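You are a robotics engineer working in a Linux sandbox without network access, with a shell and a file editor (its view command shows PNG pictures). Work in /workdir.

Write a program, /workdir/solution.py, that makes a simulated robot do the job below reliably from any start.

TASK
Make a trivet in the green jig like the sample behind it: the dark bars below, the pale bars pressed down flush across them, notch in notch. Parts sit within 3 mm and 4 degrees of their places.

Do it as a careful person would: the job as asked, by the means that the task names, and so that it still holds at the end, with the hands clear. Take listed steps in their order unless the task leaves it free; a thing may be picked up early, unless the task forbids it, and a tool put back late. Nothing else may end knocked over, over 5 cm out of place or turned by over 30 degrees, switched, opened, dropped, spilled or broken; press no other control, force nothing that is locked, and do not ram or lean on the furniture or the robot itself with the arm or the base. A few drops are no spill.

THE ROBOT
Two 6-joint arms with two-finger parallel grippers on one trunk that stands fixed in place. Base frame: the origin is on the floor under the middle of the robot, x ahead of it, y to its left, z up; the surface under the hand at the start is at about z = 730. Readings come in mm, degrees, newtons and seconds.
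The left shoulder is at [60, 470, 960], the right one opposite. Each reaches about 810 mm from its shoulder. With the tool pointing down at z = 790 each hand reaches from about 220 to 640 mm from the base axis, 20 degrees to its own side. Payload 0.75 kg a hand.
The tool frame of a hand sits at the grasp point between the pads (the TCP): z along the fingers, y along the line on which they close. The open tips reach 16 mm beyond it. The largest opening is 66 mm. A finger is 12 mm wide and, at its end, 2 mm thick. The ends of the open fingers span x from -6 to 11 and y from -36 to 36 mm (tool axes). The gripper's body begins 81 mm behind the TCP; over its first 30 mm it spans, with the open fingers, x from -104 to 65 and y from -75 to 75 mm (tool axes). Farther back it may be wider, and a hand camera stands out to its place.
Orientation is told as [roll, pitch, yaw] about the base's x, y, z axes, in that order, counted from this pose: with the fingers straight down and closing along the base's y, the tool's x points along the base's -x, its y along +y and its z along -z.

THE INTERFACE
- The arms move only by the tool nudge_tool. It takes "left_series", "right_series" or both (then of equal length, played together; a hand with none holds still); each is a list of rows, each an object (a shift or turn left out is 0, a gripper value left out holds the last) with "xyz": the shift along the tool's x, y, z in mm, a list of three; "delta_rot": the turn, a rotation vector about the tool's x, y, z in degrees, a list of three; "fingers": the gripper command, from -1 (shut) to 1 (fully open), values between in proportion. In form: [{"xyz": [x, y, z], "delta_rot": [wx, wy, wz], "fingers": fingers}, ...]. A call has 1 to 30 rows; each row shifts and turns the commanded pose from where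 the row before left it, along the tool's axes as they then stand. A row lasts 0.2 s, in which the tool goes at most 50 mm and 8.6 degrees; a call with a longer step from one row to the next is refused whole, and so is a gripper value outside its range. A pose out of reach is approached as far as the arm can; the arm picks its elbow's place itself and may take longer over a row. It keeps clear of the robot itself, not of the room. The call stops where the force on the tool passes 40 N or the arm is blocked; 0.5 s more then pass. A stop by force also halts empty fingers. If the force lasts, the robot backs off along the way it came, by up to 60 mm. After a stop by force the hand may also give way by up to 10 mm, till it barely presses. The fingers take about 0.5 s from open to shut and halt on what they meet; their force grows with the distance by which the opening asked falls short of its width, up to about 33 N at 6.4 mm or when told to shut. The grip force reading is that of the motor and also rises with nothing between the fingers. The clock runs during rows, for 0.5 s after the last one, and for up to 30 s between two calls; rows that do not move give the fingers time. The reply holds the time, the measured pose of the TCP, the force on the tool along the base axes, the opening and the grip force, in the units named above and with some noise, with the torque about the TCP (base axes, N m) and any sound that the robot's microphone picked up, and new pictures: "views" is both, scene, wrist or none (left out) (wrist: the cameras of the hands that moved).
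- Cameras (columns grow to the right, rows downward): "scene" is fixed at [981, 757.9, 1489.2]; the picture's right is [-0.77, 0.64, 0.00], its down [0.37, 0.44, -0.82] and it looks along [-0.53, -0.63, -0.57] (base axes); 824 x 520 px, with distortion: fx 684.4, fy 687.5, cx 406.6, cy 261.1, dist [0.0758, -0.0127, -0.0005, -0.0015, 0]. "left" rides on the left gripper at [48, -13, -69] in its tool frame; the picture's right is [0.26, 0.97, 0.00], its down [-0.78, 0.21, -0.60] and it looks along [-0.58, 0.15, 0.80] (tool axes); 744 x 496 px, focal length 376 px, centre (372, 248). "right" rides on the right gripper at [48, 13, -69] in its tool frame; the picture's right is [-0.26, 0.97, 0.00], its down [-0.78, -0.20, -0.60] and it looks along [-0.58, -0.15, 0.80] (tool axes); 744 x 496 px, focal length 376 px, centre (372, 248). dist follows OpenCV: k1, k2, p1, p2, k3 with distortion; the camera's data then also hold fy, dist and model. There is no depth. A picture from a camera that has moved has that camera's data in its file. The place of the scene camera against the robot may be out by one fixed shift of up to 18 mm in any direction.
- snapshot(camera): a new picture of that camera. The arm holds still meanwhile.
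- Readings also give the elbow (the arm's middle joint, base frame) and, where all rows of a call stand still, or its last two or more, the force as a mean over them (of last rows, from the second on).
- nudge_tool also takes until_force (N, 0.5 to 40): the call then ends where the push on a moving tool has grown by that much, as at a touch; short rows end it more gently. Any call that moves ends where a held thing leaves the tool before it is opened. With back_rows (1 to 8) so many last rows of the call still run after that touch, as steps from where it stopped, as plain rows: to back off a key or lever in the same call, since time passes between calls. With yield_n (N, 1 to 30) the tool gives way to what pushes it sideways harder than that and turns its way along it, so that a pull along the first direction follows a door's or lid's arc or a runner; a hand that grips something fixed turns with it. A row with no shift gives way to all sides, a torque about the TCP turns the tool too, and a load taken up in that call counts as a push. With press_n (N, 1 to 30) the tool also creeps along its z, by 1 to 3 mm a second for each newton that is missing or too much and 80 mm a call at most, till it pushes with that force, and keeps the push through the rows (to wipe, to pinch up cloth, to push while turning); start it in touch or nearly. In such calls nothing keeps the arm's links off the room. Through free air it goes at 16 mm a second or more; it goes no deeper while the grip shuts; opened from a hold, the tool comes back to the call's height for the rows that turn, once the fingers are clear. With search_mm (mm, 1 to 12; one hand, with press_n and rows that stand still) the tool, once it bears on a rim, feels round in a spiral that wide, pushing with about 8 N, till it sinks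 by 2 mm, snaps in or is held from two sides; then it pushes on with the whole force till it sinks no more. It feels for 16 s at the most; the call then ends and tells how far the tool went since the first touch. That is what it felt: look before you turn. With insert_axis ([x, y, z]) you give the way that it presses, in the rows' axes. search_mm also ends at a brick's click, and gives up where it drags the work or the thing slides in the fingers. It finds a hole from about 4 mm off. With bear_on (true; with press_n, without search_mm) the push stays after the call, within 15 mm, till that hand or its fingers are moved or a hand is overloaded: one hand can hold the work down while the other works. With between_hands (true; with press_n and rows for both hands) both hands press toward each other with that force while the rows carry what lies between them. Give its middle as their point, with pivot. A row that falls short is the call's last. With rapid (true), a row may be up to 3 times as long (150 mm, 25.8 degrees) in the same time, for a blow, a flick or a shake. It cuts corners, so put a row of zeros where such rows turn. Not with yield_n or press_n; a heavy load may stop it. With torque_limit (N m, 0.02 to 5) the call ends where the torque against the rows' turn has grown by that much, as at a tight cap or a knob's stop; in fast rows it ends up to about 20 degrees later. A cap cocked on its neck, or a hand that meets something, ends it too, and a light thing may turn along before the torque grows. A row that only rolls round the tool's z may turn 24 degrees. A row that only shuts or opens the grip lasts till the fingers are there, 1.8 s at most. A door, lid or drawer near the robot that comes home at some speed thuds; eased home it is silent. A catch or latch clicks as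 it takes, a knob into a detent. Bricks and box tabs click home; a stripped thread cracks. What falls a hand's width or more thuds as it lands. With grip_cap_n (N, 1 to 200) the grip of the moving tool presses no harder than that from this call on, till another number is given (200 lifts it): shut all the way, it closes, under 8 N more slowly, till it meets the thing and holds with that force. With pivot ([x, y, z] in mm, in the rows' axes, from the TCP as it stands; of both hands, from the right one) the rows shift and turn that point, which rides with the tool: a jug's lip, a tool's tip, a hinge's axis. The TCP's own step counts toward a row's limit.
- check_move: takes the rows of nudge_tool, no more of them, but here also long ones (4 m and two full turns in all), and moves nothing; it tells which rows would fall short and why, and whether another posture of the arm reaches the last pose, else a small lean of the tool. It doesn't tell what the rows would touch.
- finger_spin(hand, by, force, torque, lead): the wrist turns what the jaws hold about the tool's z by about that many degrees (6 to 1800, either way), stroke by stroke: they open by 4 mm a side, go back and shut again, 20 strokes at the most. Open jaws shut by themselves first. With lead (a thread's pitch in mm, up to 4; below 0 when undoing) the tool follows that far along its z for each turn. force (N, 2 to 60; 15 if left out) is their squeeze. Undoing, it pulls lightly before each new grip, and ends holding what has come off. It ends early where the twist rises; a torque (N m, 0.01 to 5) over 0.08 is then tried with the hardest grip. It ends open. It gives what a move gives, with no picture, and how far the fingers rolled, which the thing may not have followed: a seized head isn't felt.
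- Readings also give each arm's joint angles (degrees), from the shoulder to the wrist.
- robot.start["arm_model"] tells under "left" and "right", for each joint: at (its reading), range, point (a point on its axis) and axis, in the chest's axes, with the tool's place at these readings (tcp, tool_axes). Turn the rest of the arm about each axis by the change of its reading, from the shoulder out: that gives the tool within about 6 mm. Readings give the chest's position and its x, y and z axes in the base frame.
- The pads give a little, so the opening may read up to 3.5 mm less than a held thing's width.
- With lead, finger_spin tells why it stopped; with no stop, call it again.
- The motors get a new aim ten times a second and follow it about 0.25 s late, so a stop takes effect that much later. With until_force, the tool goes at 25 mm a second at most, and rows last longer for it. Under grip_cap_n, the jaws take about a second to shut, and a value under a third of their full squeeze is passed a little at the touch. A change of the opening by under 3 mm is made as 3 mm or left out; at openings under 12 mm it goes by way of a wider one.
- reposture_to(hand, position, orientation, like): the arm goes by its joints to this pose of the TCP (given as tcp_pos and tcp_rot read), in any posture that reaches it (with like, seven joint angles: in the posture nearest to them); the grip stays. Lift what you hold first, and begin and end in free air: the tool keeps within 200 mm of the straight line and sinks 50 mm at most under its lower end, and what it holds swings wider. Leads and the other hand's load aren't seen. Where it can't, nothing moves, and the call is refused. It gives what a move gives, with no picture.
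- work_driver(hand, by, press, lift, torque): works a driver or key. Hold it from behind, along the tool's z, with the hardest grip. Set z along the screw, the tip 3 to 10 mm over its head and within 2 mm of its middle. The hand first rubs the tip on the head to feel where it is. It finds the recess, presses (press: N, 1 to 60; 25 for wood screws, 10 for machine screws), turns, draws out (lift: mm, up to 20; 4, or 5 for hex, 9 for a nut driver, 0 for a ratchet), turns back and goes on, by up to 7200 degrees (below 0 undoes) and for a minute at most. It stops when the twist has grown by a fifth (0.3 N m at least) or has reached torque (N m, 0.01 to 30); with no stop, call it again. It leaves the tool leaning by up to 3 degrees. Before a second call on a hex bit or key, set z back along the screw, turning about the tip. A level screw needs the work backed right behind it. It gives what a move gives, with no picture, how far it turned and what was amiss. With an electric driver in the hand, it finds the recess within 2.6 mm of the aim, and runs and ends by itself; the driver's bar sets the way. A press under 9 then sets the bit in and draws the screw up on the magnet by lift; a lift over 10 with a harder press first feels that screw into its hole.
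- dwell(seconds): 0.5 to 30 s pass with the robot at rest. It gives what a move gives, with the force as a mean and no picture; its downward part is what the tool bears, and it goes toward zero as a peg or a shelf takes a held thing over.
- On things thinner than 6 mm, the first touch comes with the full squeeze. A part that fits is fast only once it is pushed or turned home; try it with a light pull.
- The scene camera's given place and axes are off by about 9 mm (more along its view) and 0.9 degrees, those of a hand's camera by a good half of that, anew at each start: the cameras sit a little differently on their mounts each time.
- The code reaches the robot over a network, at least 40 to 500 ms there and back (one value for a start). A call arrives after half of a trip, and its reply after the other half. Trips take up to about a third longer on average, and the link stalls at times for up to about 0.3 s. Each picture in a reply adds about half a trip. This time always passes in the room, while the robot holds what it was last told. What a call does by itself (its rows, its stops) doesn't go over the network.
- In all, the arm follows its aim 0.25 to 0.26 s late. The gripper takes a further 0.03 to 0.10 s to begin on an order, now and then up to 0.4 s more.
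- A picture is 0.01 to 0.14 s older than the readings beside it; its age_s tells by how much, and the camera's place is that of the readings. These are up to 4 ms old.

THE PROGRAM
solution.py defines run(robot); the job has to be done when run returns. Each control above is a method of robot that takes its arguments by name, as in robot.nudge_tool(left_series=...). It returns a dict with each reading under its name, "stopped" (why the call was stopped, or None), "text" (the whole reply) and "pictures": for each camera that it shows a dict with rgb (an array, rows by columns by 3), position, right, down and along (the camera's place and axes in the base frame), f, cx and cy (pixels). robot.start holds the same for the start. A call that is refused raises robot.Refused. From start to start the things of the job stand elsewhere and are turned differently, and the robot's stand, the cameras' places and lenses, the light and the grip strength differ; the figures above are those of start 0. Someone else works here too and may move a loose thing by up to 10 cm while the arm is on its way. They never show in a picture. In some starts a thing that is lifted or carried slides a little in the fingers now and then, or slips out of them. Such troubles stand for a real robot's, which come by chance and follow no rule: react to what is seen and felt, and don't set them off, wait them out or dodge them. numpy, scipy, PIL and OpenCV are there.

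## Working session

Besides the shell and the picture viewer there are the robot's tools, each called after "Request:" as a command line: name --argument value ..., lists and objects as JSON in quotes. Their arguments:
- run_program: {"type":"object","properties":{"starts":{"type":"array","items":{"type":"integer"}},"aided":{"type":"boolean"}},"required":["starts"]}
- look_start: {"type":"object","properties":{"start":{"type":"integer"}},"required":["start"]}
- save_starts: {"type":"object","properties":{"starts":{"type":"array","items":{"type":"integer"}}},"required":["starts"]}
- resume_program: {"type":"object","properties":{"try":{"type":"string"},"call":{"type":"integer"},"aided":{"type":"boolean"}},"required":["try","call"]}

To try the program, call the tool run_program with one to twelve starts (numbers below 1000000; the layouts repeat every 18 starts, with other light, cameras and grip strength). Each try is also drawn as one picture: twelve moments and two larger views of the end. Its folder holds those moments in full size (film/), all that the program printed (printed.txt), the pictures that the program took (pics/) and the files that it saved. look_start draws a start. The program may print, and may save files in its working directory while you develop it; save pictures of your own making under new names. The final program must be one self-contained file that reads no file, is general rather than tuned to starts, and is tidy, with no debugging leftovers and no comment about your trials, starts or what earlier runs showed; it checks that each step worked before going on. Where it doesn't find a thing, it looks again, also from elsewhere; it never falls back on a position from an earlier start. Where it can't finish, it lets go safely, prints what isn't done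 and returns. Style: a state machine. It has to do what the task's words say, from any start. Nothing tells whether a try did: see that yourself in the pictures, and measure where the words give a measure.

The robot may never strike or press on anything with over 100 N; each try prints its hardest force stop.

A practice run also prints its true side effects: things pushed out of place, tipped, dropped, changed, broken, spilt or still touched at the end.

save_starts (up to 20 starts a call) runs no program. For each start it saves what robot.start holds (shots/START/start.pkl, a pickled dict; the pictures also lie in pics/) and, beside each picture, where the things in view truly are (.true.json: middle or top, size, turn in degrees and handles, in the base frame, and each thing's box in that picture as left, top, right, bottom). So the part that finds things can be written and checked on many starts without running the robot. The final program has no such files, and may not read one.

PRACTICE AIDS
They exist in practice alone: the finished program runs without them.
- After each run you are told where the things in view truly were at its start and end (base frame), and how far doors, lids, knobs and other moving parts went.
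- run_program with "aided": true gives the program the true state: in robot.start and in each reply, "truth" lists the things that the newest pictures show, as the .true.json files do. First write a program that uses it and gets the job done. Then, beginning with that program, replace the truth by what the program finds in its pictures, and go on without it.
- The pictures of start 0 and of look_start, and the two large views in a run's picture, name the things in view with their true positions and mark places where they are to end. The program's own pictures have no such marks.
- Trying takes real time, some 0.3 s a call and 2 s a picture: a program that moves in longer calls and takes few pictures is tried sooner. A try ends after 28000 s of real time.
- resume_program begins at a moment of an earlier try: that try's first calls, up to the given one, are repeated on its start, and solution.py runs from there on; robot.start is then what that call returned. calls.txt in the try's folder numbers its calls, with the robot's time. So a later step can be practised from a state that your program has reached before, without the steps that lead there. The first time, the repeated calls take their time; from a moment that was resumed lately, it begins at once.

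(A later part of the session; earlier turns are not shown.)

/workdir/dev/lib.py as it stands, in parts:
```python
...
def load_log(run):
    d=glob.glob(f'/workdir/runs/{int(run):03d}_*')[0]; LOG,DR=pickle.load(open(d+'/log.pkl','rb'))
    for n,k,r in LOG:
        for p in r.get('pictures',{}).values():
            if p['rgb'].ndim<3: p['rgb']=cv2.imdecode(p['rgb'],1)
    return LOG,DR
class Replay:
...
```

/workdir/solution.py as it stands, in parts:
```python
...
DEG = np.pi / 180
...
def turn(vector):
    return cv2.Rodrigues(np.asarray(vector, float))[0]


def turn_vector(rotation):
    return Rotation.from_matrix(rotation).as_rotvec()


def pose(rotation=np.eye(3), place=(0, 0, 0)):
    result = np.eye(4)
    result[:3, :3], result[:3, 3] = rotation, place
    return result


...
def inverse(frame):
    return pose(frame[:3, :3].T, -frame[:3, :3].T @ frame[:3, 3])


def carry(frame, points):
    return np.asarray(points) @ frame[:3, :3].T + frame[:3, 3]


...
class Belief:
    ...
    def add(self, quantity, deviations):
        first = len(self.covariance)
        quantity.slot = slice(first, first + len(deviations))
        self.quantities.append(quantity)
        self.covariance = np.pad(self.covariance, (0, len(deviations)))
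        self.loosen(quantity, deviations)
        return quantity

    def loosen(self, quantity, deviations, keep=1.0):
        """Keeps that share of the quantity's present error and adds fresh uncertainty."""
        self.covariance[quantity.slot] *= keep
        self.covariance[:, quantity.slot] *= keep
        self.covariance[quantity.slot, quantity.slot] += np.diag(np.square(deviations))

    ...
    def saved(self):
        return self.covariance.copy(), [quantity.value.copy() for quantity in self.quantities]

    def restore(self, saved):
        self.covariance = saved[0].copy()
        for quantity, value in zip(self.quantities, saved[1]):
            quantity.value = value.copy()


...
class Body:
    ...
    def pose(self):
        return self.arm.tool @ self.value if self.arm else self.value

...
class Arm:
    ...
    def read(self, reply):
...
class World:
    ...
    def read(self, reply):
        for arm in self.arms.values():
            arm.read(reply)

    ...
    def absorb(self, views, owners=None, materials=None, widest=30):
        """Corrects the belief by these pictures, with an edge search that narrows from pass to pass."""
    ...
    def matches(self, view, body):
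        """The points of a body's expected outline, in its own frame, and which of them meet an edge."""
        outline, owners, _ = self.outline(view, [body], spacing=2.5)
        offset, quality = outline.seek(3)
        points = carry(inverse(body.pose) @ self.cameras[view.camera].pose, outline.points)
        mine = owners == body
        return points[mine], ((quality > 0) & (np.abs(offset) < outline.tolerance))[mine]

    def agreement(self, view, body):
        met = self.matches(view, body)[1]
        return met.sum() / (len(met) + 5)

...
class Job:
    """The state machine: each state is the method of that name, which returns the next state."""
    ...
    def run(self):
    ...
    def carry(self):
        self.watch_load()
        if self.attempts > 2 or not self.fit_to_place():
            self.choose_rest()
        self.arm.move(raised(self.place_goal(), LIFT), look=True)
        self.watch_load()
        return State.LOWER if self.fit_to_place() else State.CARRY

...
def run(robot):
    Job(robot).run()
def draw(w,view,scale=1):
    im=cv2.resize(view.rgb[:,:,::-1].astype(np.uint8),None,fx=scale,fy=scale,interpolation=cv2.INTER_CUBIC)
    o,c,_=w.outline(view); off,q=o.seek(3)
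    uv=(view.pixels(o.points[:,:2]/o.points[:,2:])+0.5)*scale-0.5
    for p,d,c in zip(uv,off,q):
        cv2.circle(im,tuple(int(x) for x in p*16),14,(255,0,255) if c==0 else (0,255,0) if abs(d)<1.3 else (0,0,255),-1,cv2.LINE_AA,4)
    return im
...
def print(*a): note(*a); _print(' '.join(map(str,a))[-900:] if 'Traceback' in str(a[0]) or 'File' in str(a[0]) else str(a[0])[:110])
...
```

```bash
cd /workdir; cat dev/mk dev/py dev/lib.py dev/dbg.py dev/trace.py dev/t3.py dev/t4.py dev/mont.py; ls runs; nproc; free -g
```

```text
#!/bin/bash
cd /workdir; cat src/[a-z]_*.py dev/dbg.py dev/trace.py "$@" > solution.py; python3 -m py_compile solution.py
#!/bin/bash
cd /workdir; PYTHONPATH=/workdir/dev:$PYTHONPATH exec python3 "$@"
import glob,pickle,json,sys,time
sys.path.insert(0,'/workdir/dev')
for _f in sorted(glob.glob('/workdir/src/[a-z]_*.py')): exec(compile(open(_f).read(),_f,'exec'),globals())
exec(open('/workdir/dev/dbg.py').read(),globals())
from mont import mont
np.set_printoptions(suppress=True,linewidth=200,precision=2)
JIGS=[(420,-90),(470,-90),(520,60),(470,-40),(420,-140),(470,-140),(470,-40),(470,-40),(420,10),(470,-90),(420,10),(520,-40),(520,-40),(420,10),(470,-40),(470,-40),(520,-40),(520,10)]
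class Fake:
    def __init__(s,start): s.start=start
def load_start(s): return pickle.load(open(f'/workdir/shots/{s}/start.pkl','rb'))
def truth_bars(s):
    t=json.load(open(f'/workdir/shots/{s}/pics/000_scene.true.json'))['things']
    return [th for th in t if 'bar' in th['name']]
ORDER=[2,1,3,0,4,7,6,8,5,9]
def put_truth(w,s,sig=2):
    for i,th in zip(ORDER,truth_bars(s)):
        T=flat_pose(*th['centre'],th['yaw']*DEG)
        if i>=5: T=T@pose(turn([np.pi,0,0]))
        w.put(w.bars[i],T,np.array([sig,sig,0,0,0,sig*DEG]))
def load_log(run):
    d=glob.glob(f'/workdir/runs/{int(run):03d}_*')[0]; LOG,DR=pickle.load(open(d+'/log.pkl','rb'))
    for n,k,r in LOG:
        for p in r.get('pictures',{}).values():
            if p['rgb'].ndim<3: p['rgb']=cv2.imdecode(p['rgb'],1)
    return LOG,DR
class Replay:
    class Refused(Exception): pass
    def __init__(s,LOG): s.LOG=LOG; s.i=0; s.start=LOG[0][2]
    def __getattr__(s,n):
        def f(**k):
            s.i+=1; assert s.LOG[s.i][0]==n,(s.i,n,s.LOG[s.i][0]); return s.LOG[s.i][2]
        return f
def draw(w,view,scale=1):
    im=cv2.resize(view.rgb[:,:,::-1].astype(np.uint8),None,fx=scale,fy=scale,interpolation=cv2.INTER_CUBIC)
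    o,c,_=w.outline(view); off,q=o.seek(3)
    uv=(view.pixels(o.points[:,:2]/o.points[:,2:])+0.5)*scale-0.5
    for p,d,c in zip(uv,off,q):
        cv2.circle(im,tuple(int(x) for x in p*16),14,(255,0,255) if c==0 else (0,255,0) if abs(d)<1.3 else (0,0,255),-1,cv2.LINE_AA,4)
    return im
def nm(o): return getattr(o,'name',None) and o.name[0]+o.name[5:8] or getattr(o,'side','jig')
def sup(w,view): return ' '.join(f'{nm(o)}:{a}/{b}' for o,(a,b) in sorted(support(w,view).items(),key=lambda t:nm(t[0])))
TRACE=[]
def colstats(w,v):
    things,own=w.things(v.camera)
    g=np.stack(np.meshgrid(np.arange(-1,1,2/v.focal),np.arange(-.66,.66,2/v.focal)),-1)
    m,d,i=cast_rays(g.reshape(-1,2),things); m=m.reshape(g.shape[:2]); col=v.colours(g); sh=v.shows(g)
    near=cv2.dilate(np.isin(m,(DARK,PALE)).astype(np.uint8),np.ones((9,9)))>0
    line=''
    for k,n in ((TABLE,'T'),(PALE,'P'),(DARK,'D'),(GREEN,'G'),(WHITE,'W'),(BLACK,'B')):
        mk=(cv2.erode((m==k).astype(np.uint8),np.ones((3,3)))>0)&sh
        if k==TABLE: mk&=near
        c=col[mk]; o=np.argsort(c[:,1]); c=c[o]
        if len(c)>30: line+=' '+n+'|'.join(','.join(map(str,np.median(c[int(len(c)*a):int(len(c)*b)],0).astype(int))) for a,b in ((0,.15),(.4,.6),(.85,1)))+' %.2f'%likeness(c)[:,k].mean()
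    return line

def support(w, view, owners=None):
    outline, carriers, _ = w.outline(view, owners)
    offset, quality = outline.seek(3)
    met = (quality > 0) & (np.abs(offset) < 1.3)
    return {owner: (int(met[carriers == owner].sum()), int((carriers == owner).sum())) for owner in set(carriers)}

# ---- dev tracing
import pickle,time,traceback
np.set_printoptions(suppress=True,linewidth=200,precision=1)
LOG=[]; DRIVES=[]; NP=[0]; KEEP=[True]; J=[None]; LINES=[]
_print=print
def note(*a): LINES.append(' '.join(str(x) for x in a))
class Rec:
    def __init__(s,r): s.r=r; s.start=r.start; s.Refused=r.Refused; LOG.append(('start',{},r.start))
    def __getattr__(s,n):
        def f(**k):
            rep=getattr(s.r,n)(**k); LOG.append((n,k,rep))
            if rep.get('stopped') or 'sound' in rep.get('text','') or 'heard' in rep.get('text',''): note('   !call',len(LOG)-1,rep.get('stopped'),[l for l in rep['text'].split('\n') if 'sound' in l or 'heard' in l])
            return rep
        return f
def _wrap(cls,name,after):
    f=getattr(cls,name)
    def g(self,*a,**k):
        pre=after(self,None,a,k,True)
        try: r=f(self,*a,**k)
        except Stopped as e:
            note('   stopped in',name,e); raise
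        after(self,(pre,r),a,k,False); return r
    setattr(cls,name,g)
def _drive(self,r,a,k,pre):
    if pre: return self.joints
    DRIVES.append((self.side,r[0],a[0],a[1] if len(a)>1 else False,self.aim,self.joints,self.droop.copy(),k.get('learn',True)))
_wrap(Arm,'drive',_drive)
def _fine(tag):
    def f(self,r,a,k,pre):
        j=J[0]
        if pre or j.plan is None or j.bar is None: return
        if j.bar.arm is self:
            g=j.place_goal(); e=carry(self.tool,carry(j.bar.value,j.bar.ends))-carry(g,carry(j.bar.value,j.bar.ends)); e=e@j.target()[:3,:3]
            note('    ',tag,'#%d'%(len(LOG)-1),'along %.1f across %.1f/%.1f h %.1f/%.1f'%(e[:,0].mean(),e[0,1],e[1,1],e[0,2],e[1,2]),*(['F',self.force,a[2]] if tag=='push' else []))
        elif j.bar.lane is None and j.bar.known and tag!='push': note('    ',tag,'#%d'%(len(LOG)-1),j.miss(j.pick_goal(),FINGERTIP)@face_frame(j.bar.pose)[:3,:3])
        else: note('    ',tag,'#%d'%(len(LOG)-1),carry(self.tool,FINGERTIP),self.force)
    return f
for _n in ('hover','creep','push'): _wrap(Arm,_n,_fine(_n))
def shot(w,v,tag):
    NP[0]+=1; cv2.imwrite(f'v{NP[0]:03d}_{tag}.jpg',draw(w,v)); return NP[0]
def _follow(self,r,a,k,pre):
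    v,b=a[0],a[1]
    if pre: return b.value.copy(),self.arms[v.camera].tool if v.camera in self.arms else None
    d=twist_between(r[0][0],b.value); m=self.matches(v,b)[1]
    note('   follow v%d'%shot(self,v,'follow'),r[1],'%d/%d'%(m.sum(),len(m)),'bar',d[:3],d[3:]/DEG,*(['tool',twist_between(r[0][1],self.arms[v.camera].tool)[:3],'op',self.arms[v.camera].opening] if r[0][1] is not None else []))
_wrap(World,'follow',_follow)
def _press_on(self,r,a,k,pre):
    if not pre: note('   press_on',a[0].side,'lean %.0f'%np.degrees(np.arccos(-a[1][2,2])),'force',a[3],'h %.1f'%r[1])
_wrap(Job,'press_on',_press_on)
def _sight(self,r,a,k,pre):
    if not pre and r[1] is not None: SEEN.append(r[1])
SEEN=[]
_wrap(Job,'look_at',_sight)
_fb=find_bars
def find_bars(w,v):
    k=[b for b in w.bars if not b.known]; _fb(w,v)
    note('   find v%d'%shot(w,v,'find'),v.camera,[(nm(b),b.pose[:3,3].round().tolist()) for b in k if b.known])
def _state(name):
    def f(self,r,a,k,pre):
        if pre: return
        w=self.world; T=self.plan
        if name=='survey': note('jig',w.jig.pose[:3,3],'t',LOG[-1][2].get('clock'))
        if name=='choose' and T and r[1] is State.APPROACH:
            tilt=np.degrees(np.arctan2(-T.grip[0,2],-T.grip[2,2])); off=carry(T.grip,FINGERTIP)[0]; ro=lambda X: round(np.degrees(np.arcsin(X[2,1])))
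            note('#%d t=%.0f'%(len(LOG)-1,LOG[-1][2].get('clock',0)),T.arm.side,T.bar.name,T.bar.pose[:3,3],'->',T.lane if T.lane is not None else T.spot[:2,3],f'cost {T.cost:.1f} tilt {tilt:.0f} off {off:.0f} roll {ro(T.pick)} lean {ro(T.place)}')
        elif name=='inspect':
            b=self.bar; e=carry(inverse(self.target())@b.pose,b.ends); e=e[np.argsort(e[:,0])]-b.ends
            note('   inspect',e.round(1).tolist(),'->',r[1].name)
        elif name=='verify':
            note('   verify v%d'%shot(w,self.arm.view,'verify'),[(nm(b),round(self.seen[b],2),np.round(self.misfit(b),1).tolist()) for b in w.bars],'->',r[1].name)
            for a_ in w.arms.values(): note('   calib',a_.offsets.value/DEG,a_.sag.value/DEG,a_.droop/DEG,w.stand.value)
        elif name in ('recover','search','press','finish'): note('  ',name,'#%d'%(len(LOG)-1),'->',r[1].name)
    return f
for _s in State:
    if hasattr(Job,_s.name.lower()): _wrap(Job,_s.name.lower(),_state(_s.name.lower()))
def print(*a): note(*a); _print(' '.join(map(str,a))[-900:] if 'Traceback' in str(a[0]) or 'File' in str(a[0]) else str(a[0])[:110])
def run(robot):
    t=time.time()
    try:
        J[0]=Job(Rec(robot)); J[0].run()
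    except Exception: print(traceback.format_exc()[-900:])
    finally:
        _print('calls',len(LOG),'clock',[r.get('clock') for _,_,r in LOG if 'clock' in r][-1],'real %.0f'%(time.time()-t),'cpu %.0f'%time.process_time())
        open('trace.txt','w').write('\n'.join(LINES)+'\n')
        for n,k,r in LOG:
            for p in r.get('pictures',{}).values(): p['rgb']=cv2.imencode('.png',p['rgb'])[1]
        pickle.dump((LOG,DRIVES),open('log.pkl','wb'))
from lib import *
for s in (map(int,sys.argv[1:]) if sys.argv[1:] else range(18)):
    w=World(Fake(load_start(s))); jx,jy=JIGS[s]
    w.put(w.jig,flat_pose(jx,jy,742),np.zeros(6)); w.put(w.sample,flat_pose(jx+270,jy,730),np.zeros(6)); put_truth(w,s)
    w.table_points=[p for b in w.bars for p in carry(b.pose,b.ends)[:,:2]]+[np.array([jx,jy])+PLATE_HALF*[a,b] for a in(-1,1) for b in (-1,1)]
    t=time.time(); out=[]
    for m in (DARK,PALE):
        for k in range(12):
            if all(b.lane is not None for b in w.bars if b.material==m): break
            T=next_transfer(w,m)
            if T is None: out.append('NONE'); break
            tilt=np.degrees(np.arctan2(-T.grip[0,2],-T.grip[2,2])); off=carry(T.grip,FINGERTIP)[0]
            ro=lambda X: round(np.degrees(np.arcsin(X[2,1])))
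            out.append(f"{T.arm.side[0].upper()}{'dp'[m==PALE]}{T.lane if T.lane is not None else T.spot[:2,3].astype(int)}:{T.cost:.1f}"+(f"(t{tilt:.0f},o{off:.0f},r{ro(T.pick)},l{ro(T.place)})" if T.cost>2.5 else ''))
            T.bar.value=T.spot@inverse(quarter_turn(T.bar.pose)); T.bar.lane=T.lane
    print(s,JIGS[s],'%.0fs'%(time.time()-t),' '.join(out),flush=True)
from lib import *
import lib
G=lib.__dict__
_wa=G['wood_at_ends']
def wa(w,v,b):
    r=_wa(w,v,b); a=w.agreement(v,b)
    if a>0.55 and not (r[1]>0.6).any(): print('   ',v.camera,b.name,b.pose[:2,3].round(),'%.2f'%a,r.ravel())
    return r
G['wood_at_ends']=wa
LOG,_=load_log(sys.argv[1]); j=Job(Replay(LOG)); j.survey()
for b in j.world.bars: print(b.name,b.known,b.pose[:3,3])
import sys,cv2,numpy as np
def mont(out,files,cols=2,scale=1.0):
    ims=[cv2.imread(f) if isinstance(f,str) else f for f in files]
    h=max(i.shape[0] for i in ims); w=max(i.shape[1] for i in ims)
    ims=[cv2.copyMakeBorder(i,0,h-i.shape[0],0,w-i.shape[1],cv2.BORDER_CONSTANT) for i in ims]
    while len(ims)%cols: ims.append(np.zeros_like(ims[0]))
    g=np.vstack([np.hstack(ims[i:i+cols]) for i in range(0,len(ims),cols)])
    if scale!=1: g=cv2.resize(g,None,fx=scale,fy=scale,interpolation=cv2.INTER_AREA if scale<1 else cv2.INTER_CUBIC)
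    cv2.imwrite(out,g)
if __name__=='__main__':
    mont(sys.argv[1],sys.argv[4:],int(sys.argv[2]),float(sys.argv[3]))
002_start0
003_start3
004_start8
005_start8
006_start8
007_start8
008_start0
008_start17
008_start8
2
               total        used        free      shared  buff/cache   available
Mem:               3           0           3           0           0           3
Swap:              0           0           0
```

```bash
cd /workdir; ls runs/008_start8 | head -80; grep -nE "^#|inspect|press_on|Setback|search|!call" runs/008_start8/trace.txt | head -80
```

```text
calls.txt
film
film.png
log.pkl
pics
printed.txt
solution.py
trace.txt
v001_find.jpg
v002_find.jpg
v003_find.jpg
v004_find.jpg
v005_find.jpg
v006_find.jpg
v007_find.jpg
v008_find.jpg
v009_find.jpg
v010_follow.jpg
v011_follow.jpg
v012_follow.jpg
v013_follow.jpg
v014_follow.jpg
v015_follow.jpg
v016_follow.jpg
v017_follow.jpg
v018_follow.jpg
v019_follow.jpg
v020_follow.jpg
v021_follow.jpg
v022_follow.jpg
v023_follow.jpg
v024_follow.jpg
v025_follow.jpg
v026_follow.jpg
v027_follow.jpg
v028_follow.jpg
v029_follow.jpg
v030_follow.jpg
v031_follow.jpg
v032_follow.jpg
v033_follow.jpg
11:   search #14 -> CHOOSE
12:#14 t=0 left dark 218 mm bar [462.1 213.9 739. ] -> 2 cost 0.1 tilt -0 off -20 roll 0 lean 0
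31:   inspect [[-0.0, 0.9, 0.6], [-0.0, -0.4, -1.2]] -> CHOOSE
32:#32 t=86 left dark 190 mm bar [460.  279.7 739. ] -> 3 cost 0.1 tilt -0 off -20 roll 0 lean 0
51:   inspect [[0.1, 0.6, -0.3], [0.1, 0.1, -1.3]] -> CHOOSE
52:#50 t=112 left dark 124 mm bar [304.2 235.9 739. ] -> 4 cost 0.1 tilt -0 off -20 roll 0 lean 0
61:Setback in CARRY: the bar is not seen in the fingers
65:Setback in CARRY: the bar is not seen in the fingers
69:Setback in CARRY: the bar is not seen in the fingers
73:Setback in CARRY: the bar is not seen in the fingers
77:Setback in CARRY: the bar is not seen in the fingers
81:Setback in CARRY: the bar is not seen in the fingers
85:Setback in CARRY: the bar is not seen in the fingers
89:Setback in CARRY: the bar is not seen in the fingers
```

```bash
cd /workdir; sed -n 50,70p runs/008_start8/trace.txt; ls runs/008_start8/pics | head -60; cat runs/008_start8/calls.txt | sed -n 48,62p | cut -c1-220
```

```text
   follow v23 True 248/280 bar [ 0.1  0.2 -0.8] [ 0.8  0.3 -0.1] tool [-0.5 -0.2 -0.6] op 66.1
   inspect [[0.1, 0.6, -0.3], [0.1, 0.1, -1.3]] -> CHOOSE
#50 t=112 left dark 124 mm bar [304.2 235.9 739. ] -> 4 cost 0.1 tilt -0 off -20 roll 0 lean 0
   follow v24 True 243/253 bar [-0.4  2.3  0. ] [ 0.  0. -0.] tool [-0.2  1.  -0.4] op 50.1
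     hover #52 [ 1.   0.  29.6]
   follow v25 True 197/265 bar [-0.   0.2  0. ] [0. 0. 0.] tool [-0.1  0.6 -0.3] op 50.1
     creep #53 [-0.1  0.3 16.9]
     creep #54 [-0.5  0.5  7. ]
     creep #55 [0.2 0.6 0.2]
   follow v26 False 7/151 bar [0. 0. 0.] [0. 0. 0.] tool [0. 0. 0.] op 12.9
   stopped in carry the bar is not seen in the fingers
Setback in CARRY: the bar is not seen in the fingers
   recover #58 -> CARRY
   follow v27 False 9/145 bar [0. 0. 0.] [0. 0. 0.] tool [0. 0. 0.] op 12.9
   stopped in carry the bar is not seen in the fingers
Setback in CARRY: the bar is not seen in the fingers
   recover #59 -> CARRY
   follow v28 False 10/140 bar [0. 0. 0.] [0. 0. 0.] tool [0. 0. 0.] op 12.9
   stopped in carry the bar is not seen in the fingers
Setback in CARRY: the bar is not seen in the fingers
   recover #60 -> CARRY
000_left.json
000_left.png
000_right.json
000_right.png
000_scene.json
000_scene.png
004_scene.json
004_scene.png
005_right.json
005_right.png
006_right.json
006_right.png
008_right.json
008_right.png
010_right.json
010_right.png
013_left.json
013_left.png
014_left.json
014_left.png
016_left.json
016_left.png
018_left.json
018_left.png
021_scene.json
021_scene.png
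022_left.json
022_left.png
024_left.json
024_left.png
030_left.json
030_left.png
031_left.json
031_left.png
033_left.json
033_left.png
034_left.json
034_left.png
043_left.json
043_left.png
045_left.json
045_left.png
046_left.json
046_left.png
052_left.json
052_left.png
054_left.json
054_left.png
055_left.json
055_left.png
056_left.json
056_left.png
066_left.json
066_left.png
067_left.json
067_left.png
069_left.json
069_left.png
075_left.json
075_left.png
48 109.7 s nudge_tool
49 110.9 s nudge_tool
50 112.3 s nudge_tool
51 116.8 s nudge_tool
52 118.5 s nudge_tool
53 120.0 s nudge_tool
54 121.2 s nudge_tool
55 122.2 s nudge_tool
56 123.4 s nudge_tool
57 125.0 s nudge_tool
58 126.6 s nudge_tool
59 128.2 s nudge_tool
60 129.8 s nudge_tool
61 131.3 s nudge_tool
62 132.9 s nudge_tool
```

```bash
cd /workdir; dev/py dev/mont.py pics/m.png 2 0.9 runs/008_start8/v025_follow.jpg runs/008_start8/v026_follow.jpg runs/008_start8/v027_follow.jpg runs/008_start8/v033_follow.jpg
```

```text
(no output)
```

View /workdir/pics/m.png

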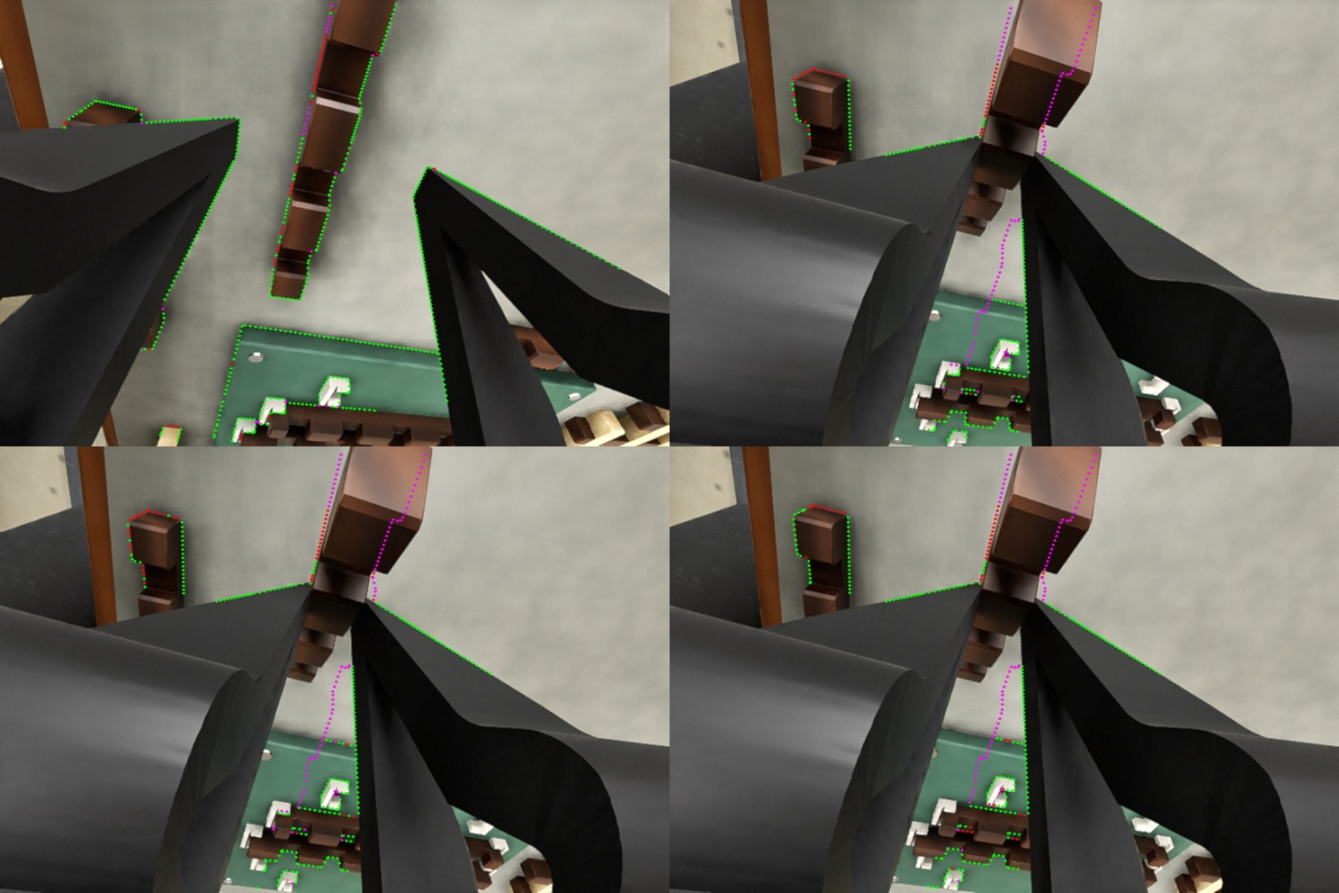

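```bash
cd /workdir; python3 - <<'E'
import re
s=open('dev/lib.py').read()
s=s.replace("d=glob.glob(f'/workdir/runs/{int(run):03d}_*')[0]","d='/workdir/runs/'+run if '_' in str(run) else glob.glob(f'/workdir/runs/{int(run):03d}_*')[0]")
s+='''
class Halt(Exception): pass
def replay(run,upto):
    """Runs the solution saved with that run up to (not including) call `upto`; returns its job and namespace."""
    LOG,_=load_log(run); src=open(f'/workdir/runs/{run}/solution.py').read().split('def draw(w,view')[0]
    import types; m=types.ModuleType('old'); sys.modules['old']=m; exec(src,m.__dict__)
    class R(Replay):
        def __getattr__(s,n):
            f=Replay.__getattr__(s,n)
            def g(**k):
                if s.i+1>=upto: raise Halt
                return f(**k)
            return g
    j=m.Job(R(LOG))
    try: j.run()
    except Halt: pass
    return j,m,LOG
def upgrade(o,seen=None):
    """Makes the objects of a replayed job use the present classes."""
    seen=set() if seen is None else seen
    if id(o) in seen: return
    seen.add(id(o))
    if type(o).__module__=='old' and hasattr(o,'__dict__') and not isinstance(o,tuple):
        if type(o).__name__ in globals(): o.__class__=globals()[type(o).__name__]
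        for v in list(o.__dict__.values()): upgrade(v,seen)
    elif isinstance(o,dict):
        for v in o.values(): upgrade(v,seen)
    elif isinstance(o,(list,tuple)):
        for v in o: upgrade(v,seen)
'''
open('dev/lib.py','w').write(s)
E
cat > dev/t5.py <<'E'
from lib import *
t=time.time()
j,m,LOG=replay('008_start8',58); upgrade(j); print(time.time()-t)
w,arm,bar=j.world,j.arm,j.bar; v=arm.view
v0=bar.value.copy(); print(v0)
pad=np.array([3.7,0,10.])
res=[]
for pitch in range(-90,91,10):
    before=w.belief.saved()
    P=pose(place=pad)@pose(turn([0,pitch*DEG,0]))@pose(place=-pad)
    bar.value=P@v0; t=time.time()
    w.belief.loosen(bar,Job.SLID); w.absorb([v],[bar]); a=w.agreement(v,bar)
    d=bar.value@inverse(v0); 
    print(pitch,'%.2f'%a,len(w.matches(v,bar)[1]),turn_vector(d[:3,:3])/DEG,carry(d,pad)-pad,'%.2fs'%(time.time()-t))
    res.append((a,draw(w,v)))
    w.belief.restore(before)
cv2.imwrite('pics/m.png',max(res,key=lambda r:r[0])[1])
E
dev/py dev/t5.py
```

```text
Setback in CARRY: the bar is not seen in the fingers
22.483277559280396
[[  1.    -0.     0.   -15.33]
 [ -0.    -1.     0.     0.  ]
 [  0.    -0.    -1.    13.79]
 [  0.     0.     0.     1.  ]]
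-90 0.30 42 [ -1.06 -91.46   1.11] [-2.7   0.55 -0.9 ] 0.11s
-80 0.38 59 [ -1.08 -82.01   1.08] [-3.89  0.55 -0.92] 0.11s
-70 0.40 121 [ -1.17 -66.38   1.38] [0.52 0.45 0.27] 0.11s
-60 0.38 130 [ -1.13 -61.38   1.17] [-2.34  0.52  0.08] 0.14s
-50 0.15 144 [ -0.99 -48.94   0.84] [ 0.82  0.37 -0.84] 0.15s
-40 0.16 134 [ -0.82 -37.63   0.73] [ 1.74  0.33 -1.87] 0.15s
-30 0.17 133 [ -1.07 -28.23   0.78] [-0.09  0.25 -0.19] 0.12s
-20 0.17 139 [ -0.92 -19.44   0.64] [-0.15  0.26  0.71] 0.12s
-10 0.18 138 [-1.01 -9.89  0.75] [-0.64  0.22  1.99] 0.14s
0 0.20 149 [-0.07  1.49  0.67] [-0.19  0.28 -0.89] 0.12s
10 0.23 133 [ 1.17 13.53  0.85] [ 0.33  0.34 -2.85] 0.13s
20 0.39 133 [-0.19 22.58  0.61] [-4.04  0.21  3.22] 0.14s
30 0.41 133 [-0.47 26.99  0.65] [-3.34  0.2   6.02] 0.12s
40 0.95 134 [-2.35 38.38  1.  ] [-1.14  0.01 11.9 ] 0.11s
50 0.47 114 [-0.77 49.1  -0.51] [ 0.36 -0.07 -0.67] 0.13s
60 0.64 78 [-0.93 59.47 -0.14] [-0.8  -0.17  0.05] 0.14s
70 0.41 53 [-1.52 66.73 -1.15] [-0.52 -0.34 -1.08] 0.13s
80 0.36 99 [-1.81 79.16 -1.54] [-0.82 -0.45 -1.1 ] 0.13s
90 0.45 123 [-2.36 94.4  -2.28] [-2.45 -0.58 -0.92] 0.14s
```

View /workdir/pics/m.png

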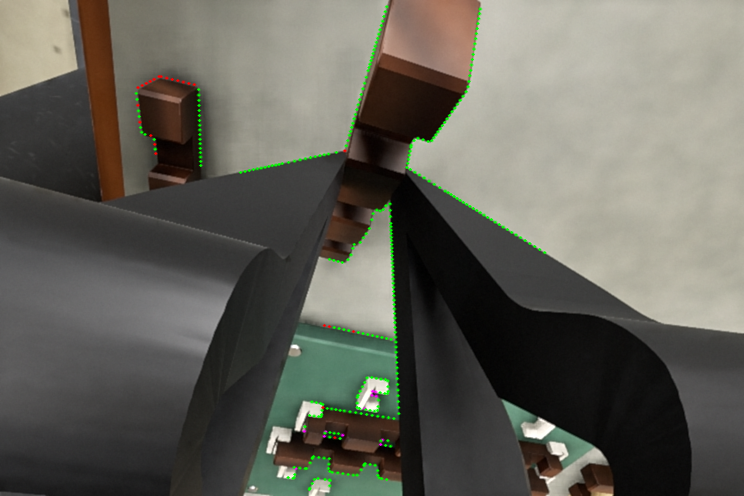

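```bash
cd /workdir; awk '/pale/{p=1} p' runs/008_start0/trace.txt | grep -v "follow\|find" | cut -c1-130 | sed -n 1,150p
```

```text
#147 t=296 right pale 190 mm bar [ 493.7 -370.2  739. ] -> 1 cost 0.0 tilt -0 off -20 roll 0 lean 0
     hover #149 [ 1.7 -3.  29.7]
     creep #150 [ 1.1 -0.4 17. ]
     creep #151 [-1.4 -0.8  6.4]
     creep #152 [0.2 0.1 0.1]
     hover #156 along 0.4 across -0.1/0.1 h 50.3/43.7
     hover #157 along -0.6 across 0.1/0.2 h 35.4/30.4
     creep #158 along -0.4 across 0.0/0.3 h 28.3/24.4
     creep #159 along -0.2 across -0.1/0.1 h 23.4/20.3
     creep #160 along -1.6 across 0.9/1.1 h 14.9/13.8
     creep #161 along -0.4 across 0.2/0.0 h 7.7/7.6
     push #162 along -2.0 across 1.0/-0.1 h 0.2/1.6 F [-0.4 -0.8  2.9] 5
     push #163 along -1.9 across 1.1/-0.1 h 0.1/1.6 F [-4.5 -2.9 -1.9] 0
   inspect [[-0.1, -0.4, 0.2], [-0.1, 0.2, -0.5]] -> PRESS
     hover #168 [388.1 -14.2 780.8] [2.5 2.1 2.7]
     creep #169 [387.7 -14.6 768.3] [-6.7 -9.6  2.6]
     push #170 [386.4 -15.4 759.7] [-6.2 -7.7 21.7]
   press_on right lean 0 force 17 h -0.3
     hover #172 [ 387.2 -165.6  783.8] [ 6.7  6.  -4.2]
     creep #173 [ 386.7 -167.2  767.2] [-5.2 -5.2  1.8]
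     push #174 [ 384.8 -169.4  760.1] [-5.4 -7.6 23.2]
   press_on right lean 0 force 17 h 0.1
   press #176 -> CHOOSE
#176 t=341 right pale 218 mm bar [ 483.4 -305.8  739. ] -> 2 cost 0.1 tilt -0 off -20 roll 0 lean 0
     hover #178 [ 0.7  1.3 32.7]
   search #180 -> CHOOSE
#180 t=352 right pale 218 mm bar [ 494.7 -386.4  739. ] -> 2 cost 0.0 tilt -0 off -20 roll 0 lean 0
     hover #182 [-0.1  1.9 32.7]
     creep #183 [-1.1  0.3 15.5]
     creep #184 [1.6 1.  6. ]
     creep #185 [-0.3  0.5 -0.5]
     hover #189 along -0.0 across 0.2/1.5 h 42.6/49.8
     hover #190 along -1.2 across -0.0/-1.5 h 30.5/35.9
     creep #191 along -0.5 across 0.1/-0.5 h 24.8/29.8
     creep #192 along -0.1 across 1.1/0.9 h 19.2/23.2
     creep #193 along 1.1 across -1.0/-1.9 h 18.9/23.2
     creep #194 along 0.2 across 0.0/-0.9 h 18.1/21.9
     creep #195 along -1.0 across 1.3/0.5 h 9.4/10.9
     creep #196 along -1.2 across 0.5/0.5 h 4.7/4.8
     push #197 along -2.1 across 0.5/0.6 h 0.4/-0.6 F [1.1 1.2 9. ] 5
     push #198 along -1.9 across 0.4/0.6 h 0.4/-0.6 F [-0.7 -0.1  1. ] 0
   inspect [[-0.0, 0.4, -0.5], [-0.0, 0.1, -0.6]] -> PRESS
     hover #203 [426.3 -15.3 777.6] [ 9.9 13.4 -2.7]
     creep #204 [427.2 -13.1 771. ] [ -9.7 -13.3   1.2]
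     push #205 [424.8 -16.5 759.7] [-0.2 -1.  20.5]
   press_on right lean 0 force 17 h -0.3
     hover #207 [ 425.  -166.   783.1] [ 7.5  7.2 -2.4]
     creep #208 [ 424.6 -167.5  769.2] [-5.8 -3.6  3. ]
     push #209 [ 423.  -169.5  760.3] [-9.9 -8.7 24.5]
   press_on right lean 0 force 17 h 0.3
   press #211 -> CHOOSE
#211 t=399 right pale 190 mm bar [ 544.2 -258.5  739. ] -> 3 cost 0.1 tilt -0 off -20 roll 0 lean 0
     hover #213 [-0.6 -1.5 32.5]
     creep #214 [ 1.   0.3 16.5]
     creep #215 [-0.5 -1.1  6.7]
     creep #216 [ 1.6 -0.1 -0.8]
     creep #217 [ 1.   0.1 -0.9]
     hover #221 along -1.2 across -0.4/-0.9 h 48.4/44.5
     hover #222 along -0.3 across -1.2/-0.4 h 34.8/30.3
     creep #223 along 0.1 across -0.3/-0.1 h 29.1/25.2
     creep #224 along 0.9 across 0.2/0.1 h 22.8/19.8
     creep #225 along -1.1 across 1.2/1.3 h 14.4/13.0
     creep #226 along -0.7 across 0.8/1.0 h 7.0/6.3
     push #227 along -1.5 across 1.5/0.9 h 0.4/1.6 F [-0.2  1.1  3.8] 5
     push #228 along -1.6 across 1.7/0.9 h 0.6/2.2 F [-3.6 -2.  -3.7] 0
   inspect [[-0.1, 0.5, -0.7], [-0.1, 0.0, -0.7]] -> PRESS
     hover #233 [462.3 -11.3 779. ] [11.8 12.7 -3.4]
     creep #234 [464.6  -8.8 771.2] [-7.  -8.7  1.4]
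     push #235 [461.5 -10.8 760.5] [-7.5 -9.1 20.1]
   press_on right lean 10 force 17 h -0.1
     hover #237 [ 463.4 -164.9  781.5] [10.   7.3 -3.2]
     creep #238 [ 463.6 -168.3  767.6] [-8.5 -6.1  1.2]
     push #239 [ 461.4 -169.4  760.1] [-7.3 -7.5 22.7]
   press_on right lean 0 force 17 h 0.1
   press #241 -> CHOOSE
#241 t=446 right pale 124 mm bar [ 326.5 -345.1  739. ] -> 0 cost 0.1 tilt -0 off -20 roll 0 lean 0
     hover #243 [ 0.3  0.3 32.1]
     creep #244 [-0.5  0.5 14.3]
     creep #245 [-0.8  2.2  6.4]
     creep #246 [ 0.3 -0.  -0.3]
     hover #250 along -0.4 across -1.0/-0.9 h 44.6/49.3
     hover #251 along -2.3 across -0.3/0.3 h 30.3/33.6
     creep #252 along -0.8 across 0.1/1.2 h 24.5/27.0
     creep #253 along 0.1 across -0.5/0.8 h 20.4/22.6
     creep #254 along 2.0 across -1.7/-0.7 h 16.9/18.8
     creep #255 along 3.6 across -3.1/-2.2 h 16.9/19.0
     push #256 along 3.9 across -3.7/-2.7 h 16.9/18.7 F [-4.5 -4.4 25.3] 5
     push #257 along 6.4 across -6.1/-5.1 h 16.3/18.8 F [-4.4 -3.2 22. ] 4
     push #258 along 6.4 across -6.4/-5.3 h 16.1/18.6 F [ 1.5  4.1 35.6] 10
   stopped in lower the bar did not go down
Setback in LOWER: the bar did not go down
   recover #259 -> CARRY
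     hover #261 along 0.7 across 0.0/-0.2 h 44.1/49.5
     hover #262 along 0.7 across -0.2/-0.2 h 31.8/35.3
     creep #263 along -0.4 across 0.6/-0.2 h 25.1/27.6
     creep #264 along -0.8 across 0.6/-0.2 h 20.7/22.4
     creep #265 along 0.0 across 0.8/0.5 h 14.5/15.4
     creep #266 along 0.1 across 0.8/0.5 h 7.6/7.3
     push #267 along -1.3 across 0.9/0.6 h 1.1/0.4 F [-0.1  1.   3.2] 5
     push #268 along -1.1 across 0.9/0.8 h 1.0/0.3 F [-1.7 -2.5 -2.6] 0
   inspect [[-0.1, 0.4, -1.0], [-0.1, -0.3, -0.9]] -> PRESS
     hover #273 [350.9 -50.7 780.1] [1.4 2.  3.2]
     creep #274 [349.8 -50.6 768.1] [-6.6 -9.2  1.9]
     push #275 [348.4 -53.3 759.7] [-4.  -4.5 19.6]
   press_on right lean 0 force 17 h -0.3
     hover #277 [ 349.8 -126.1  782.3] [ 5.7  7.6 -2.8]
     creep #278 [ 348.8 -128.8  768.9] [-4.9 -5.1  3.4]
     push #279 [ 347.4 -130.5  759.9] [-6.  -6.2 23.3]
   press_on right lean 0 force 17 h -0.1
   press #281 -> CHOOSE
#281 t=505 right pale 124 mm bar [ 267.4 -335.3  739. ] -> 4 cost 0.2 tilt -0 off -20 roll 0 lean 0
     hover #283 [ 0.7  2.6 31.1]
     creep #284 [ 0.5  1.  16.9]
     creep #285 [ 0.2 -0.2  5.7]
     creep #286 [-0.4  0.6 -1. ]
     hover #290 along -0.7 across 1.5/0.6 h 41.9/44.3
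     hover #291 along 1.9 across -0.6/-1.3 h 32.0/34.6
     creep #292 along 1.7 across -0.6/-1.4 h 27.1/29.0
     creep #293 along 0.6 across -0.0/-0.9 h 22.3/23.7
     creep #294 along -0.3 across 1.1/0.2 h 14.1/15.0
     creep #295 along -1.0 across 1.8/0.8 h 8.4/8.8
     push #296 along -1.4 across 1.0/1.3 h 2.8/2.4 F [6.5 4.8 4. ] 5
     push #297 along -1.4 across 0.9/1.3 h 0.5/-0.2 F [ 8.   7.6 13.1] 10
     push #298 along -1.2 across 0.9/1.4 h 0.3/-0.3 F [14.  11.8  0.8] 0
   inspect [[-0.4, 0.1, -0.6], [-0.4, -0.1, -0.5]] -> PRESS
     hover #303 [502.1 -47.  781.2] [2.4 1.8 3.4]
     creep #304 [502.5 -47.8 769.2] [-10.5 -10.2   2.2]
     push #305 [501.  -49.6 760.8] [-5.6 -6.8 18.4]
   press_on right lean 10 force 17 h 0.2
     hover #307 [ 503.6 -127.1  779.1] [ 5.3  5.  -3.8]
     creep #308 [ 502.1 -129.   772.1] [-6.1 -3.7  1.5]
     creep #309 [ 501.7 -129.1  768.5] [-5.6 -5.4  1.5]
     push #310 [ 499.6 -130.3  760.2] [-5.3 -4.9 24.5]
   press_on right lean 0 force 17 h 0.2
   press #312 -> CHOOSE
   verify v101 [('d124', np.float64(0.67), [0.4, 1.2]), ('d190', np.float64(0.58), [0.3, 0.3]), ('d218', np.float64(0.66), [0.3, 1
   calib [ 1.7  1.3 -1.1 -4.7 -1.2 -2. ] [ 0.  -0.1 -0.6 -0.   0.3  0. ] [ 0.1  0.7  0.4 -0.6 -0.4 -0.2] [0.9]
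   calib [ 0.7  0.6 -0.3 -2.  -1.5 -0. ] [ 0.  -0.2 -0.4  0.1 -0.   0. ] [-0.8 -0.3 -0.3  0.9  0.2 -1.1] [0.9]
   finish #318 -> DONE
```

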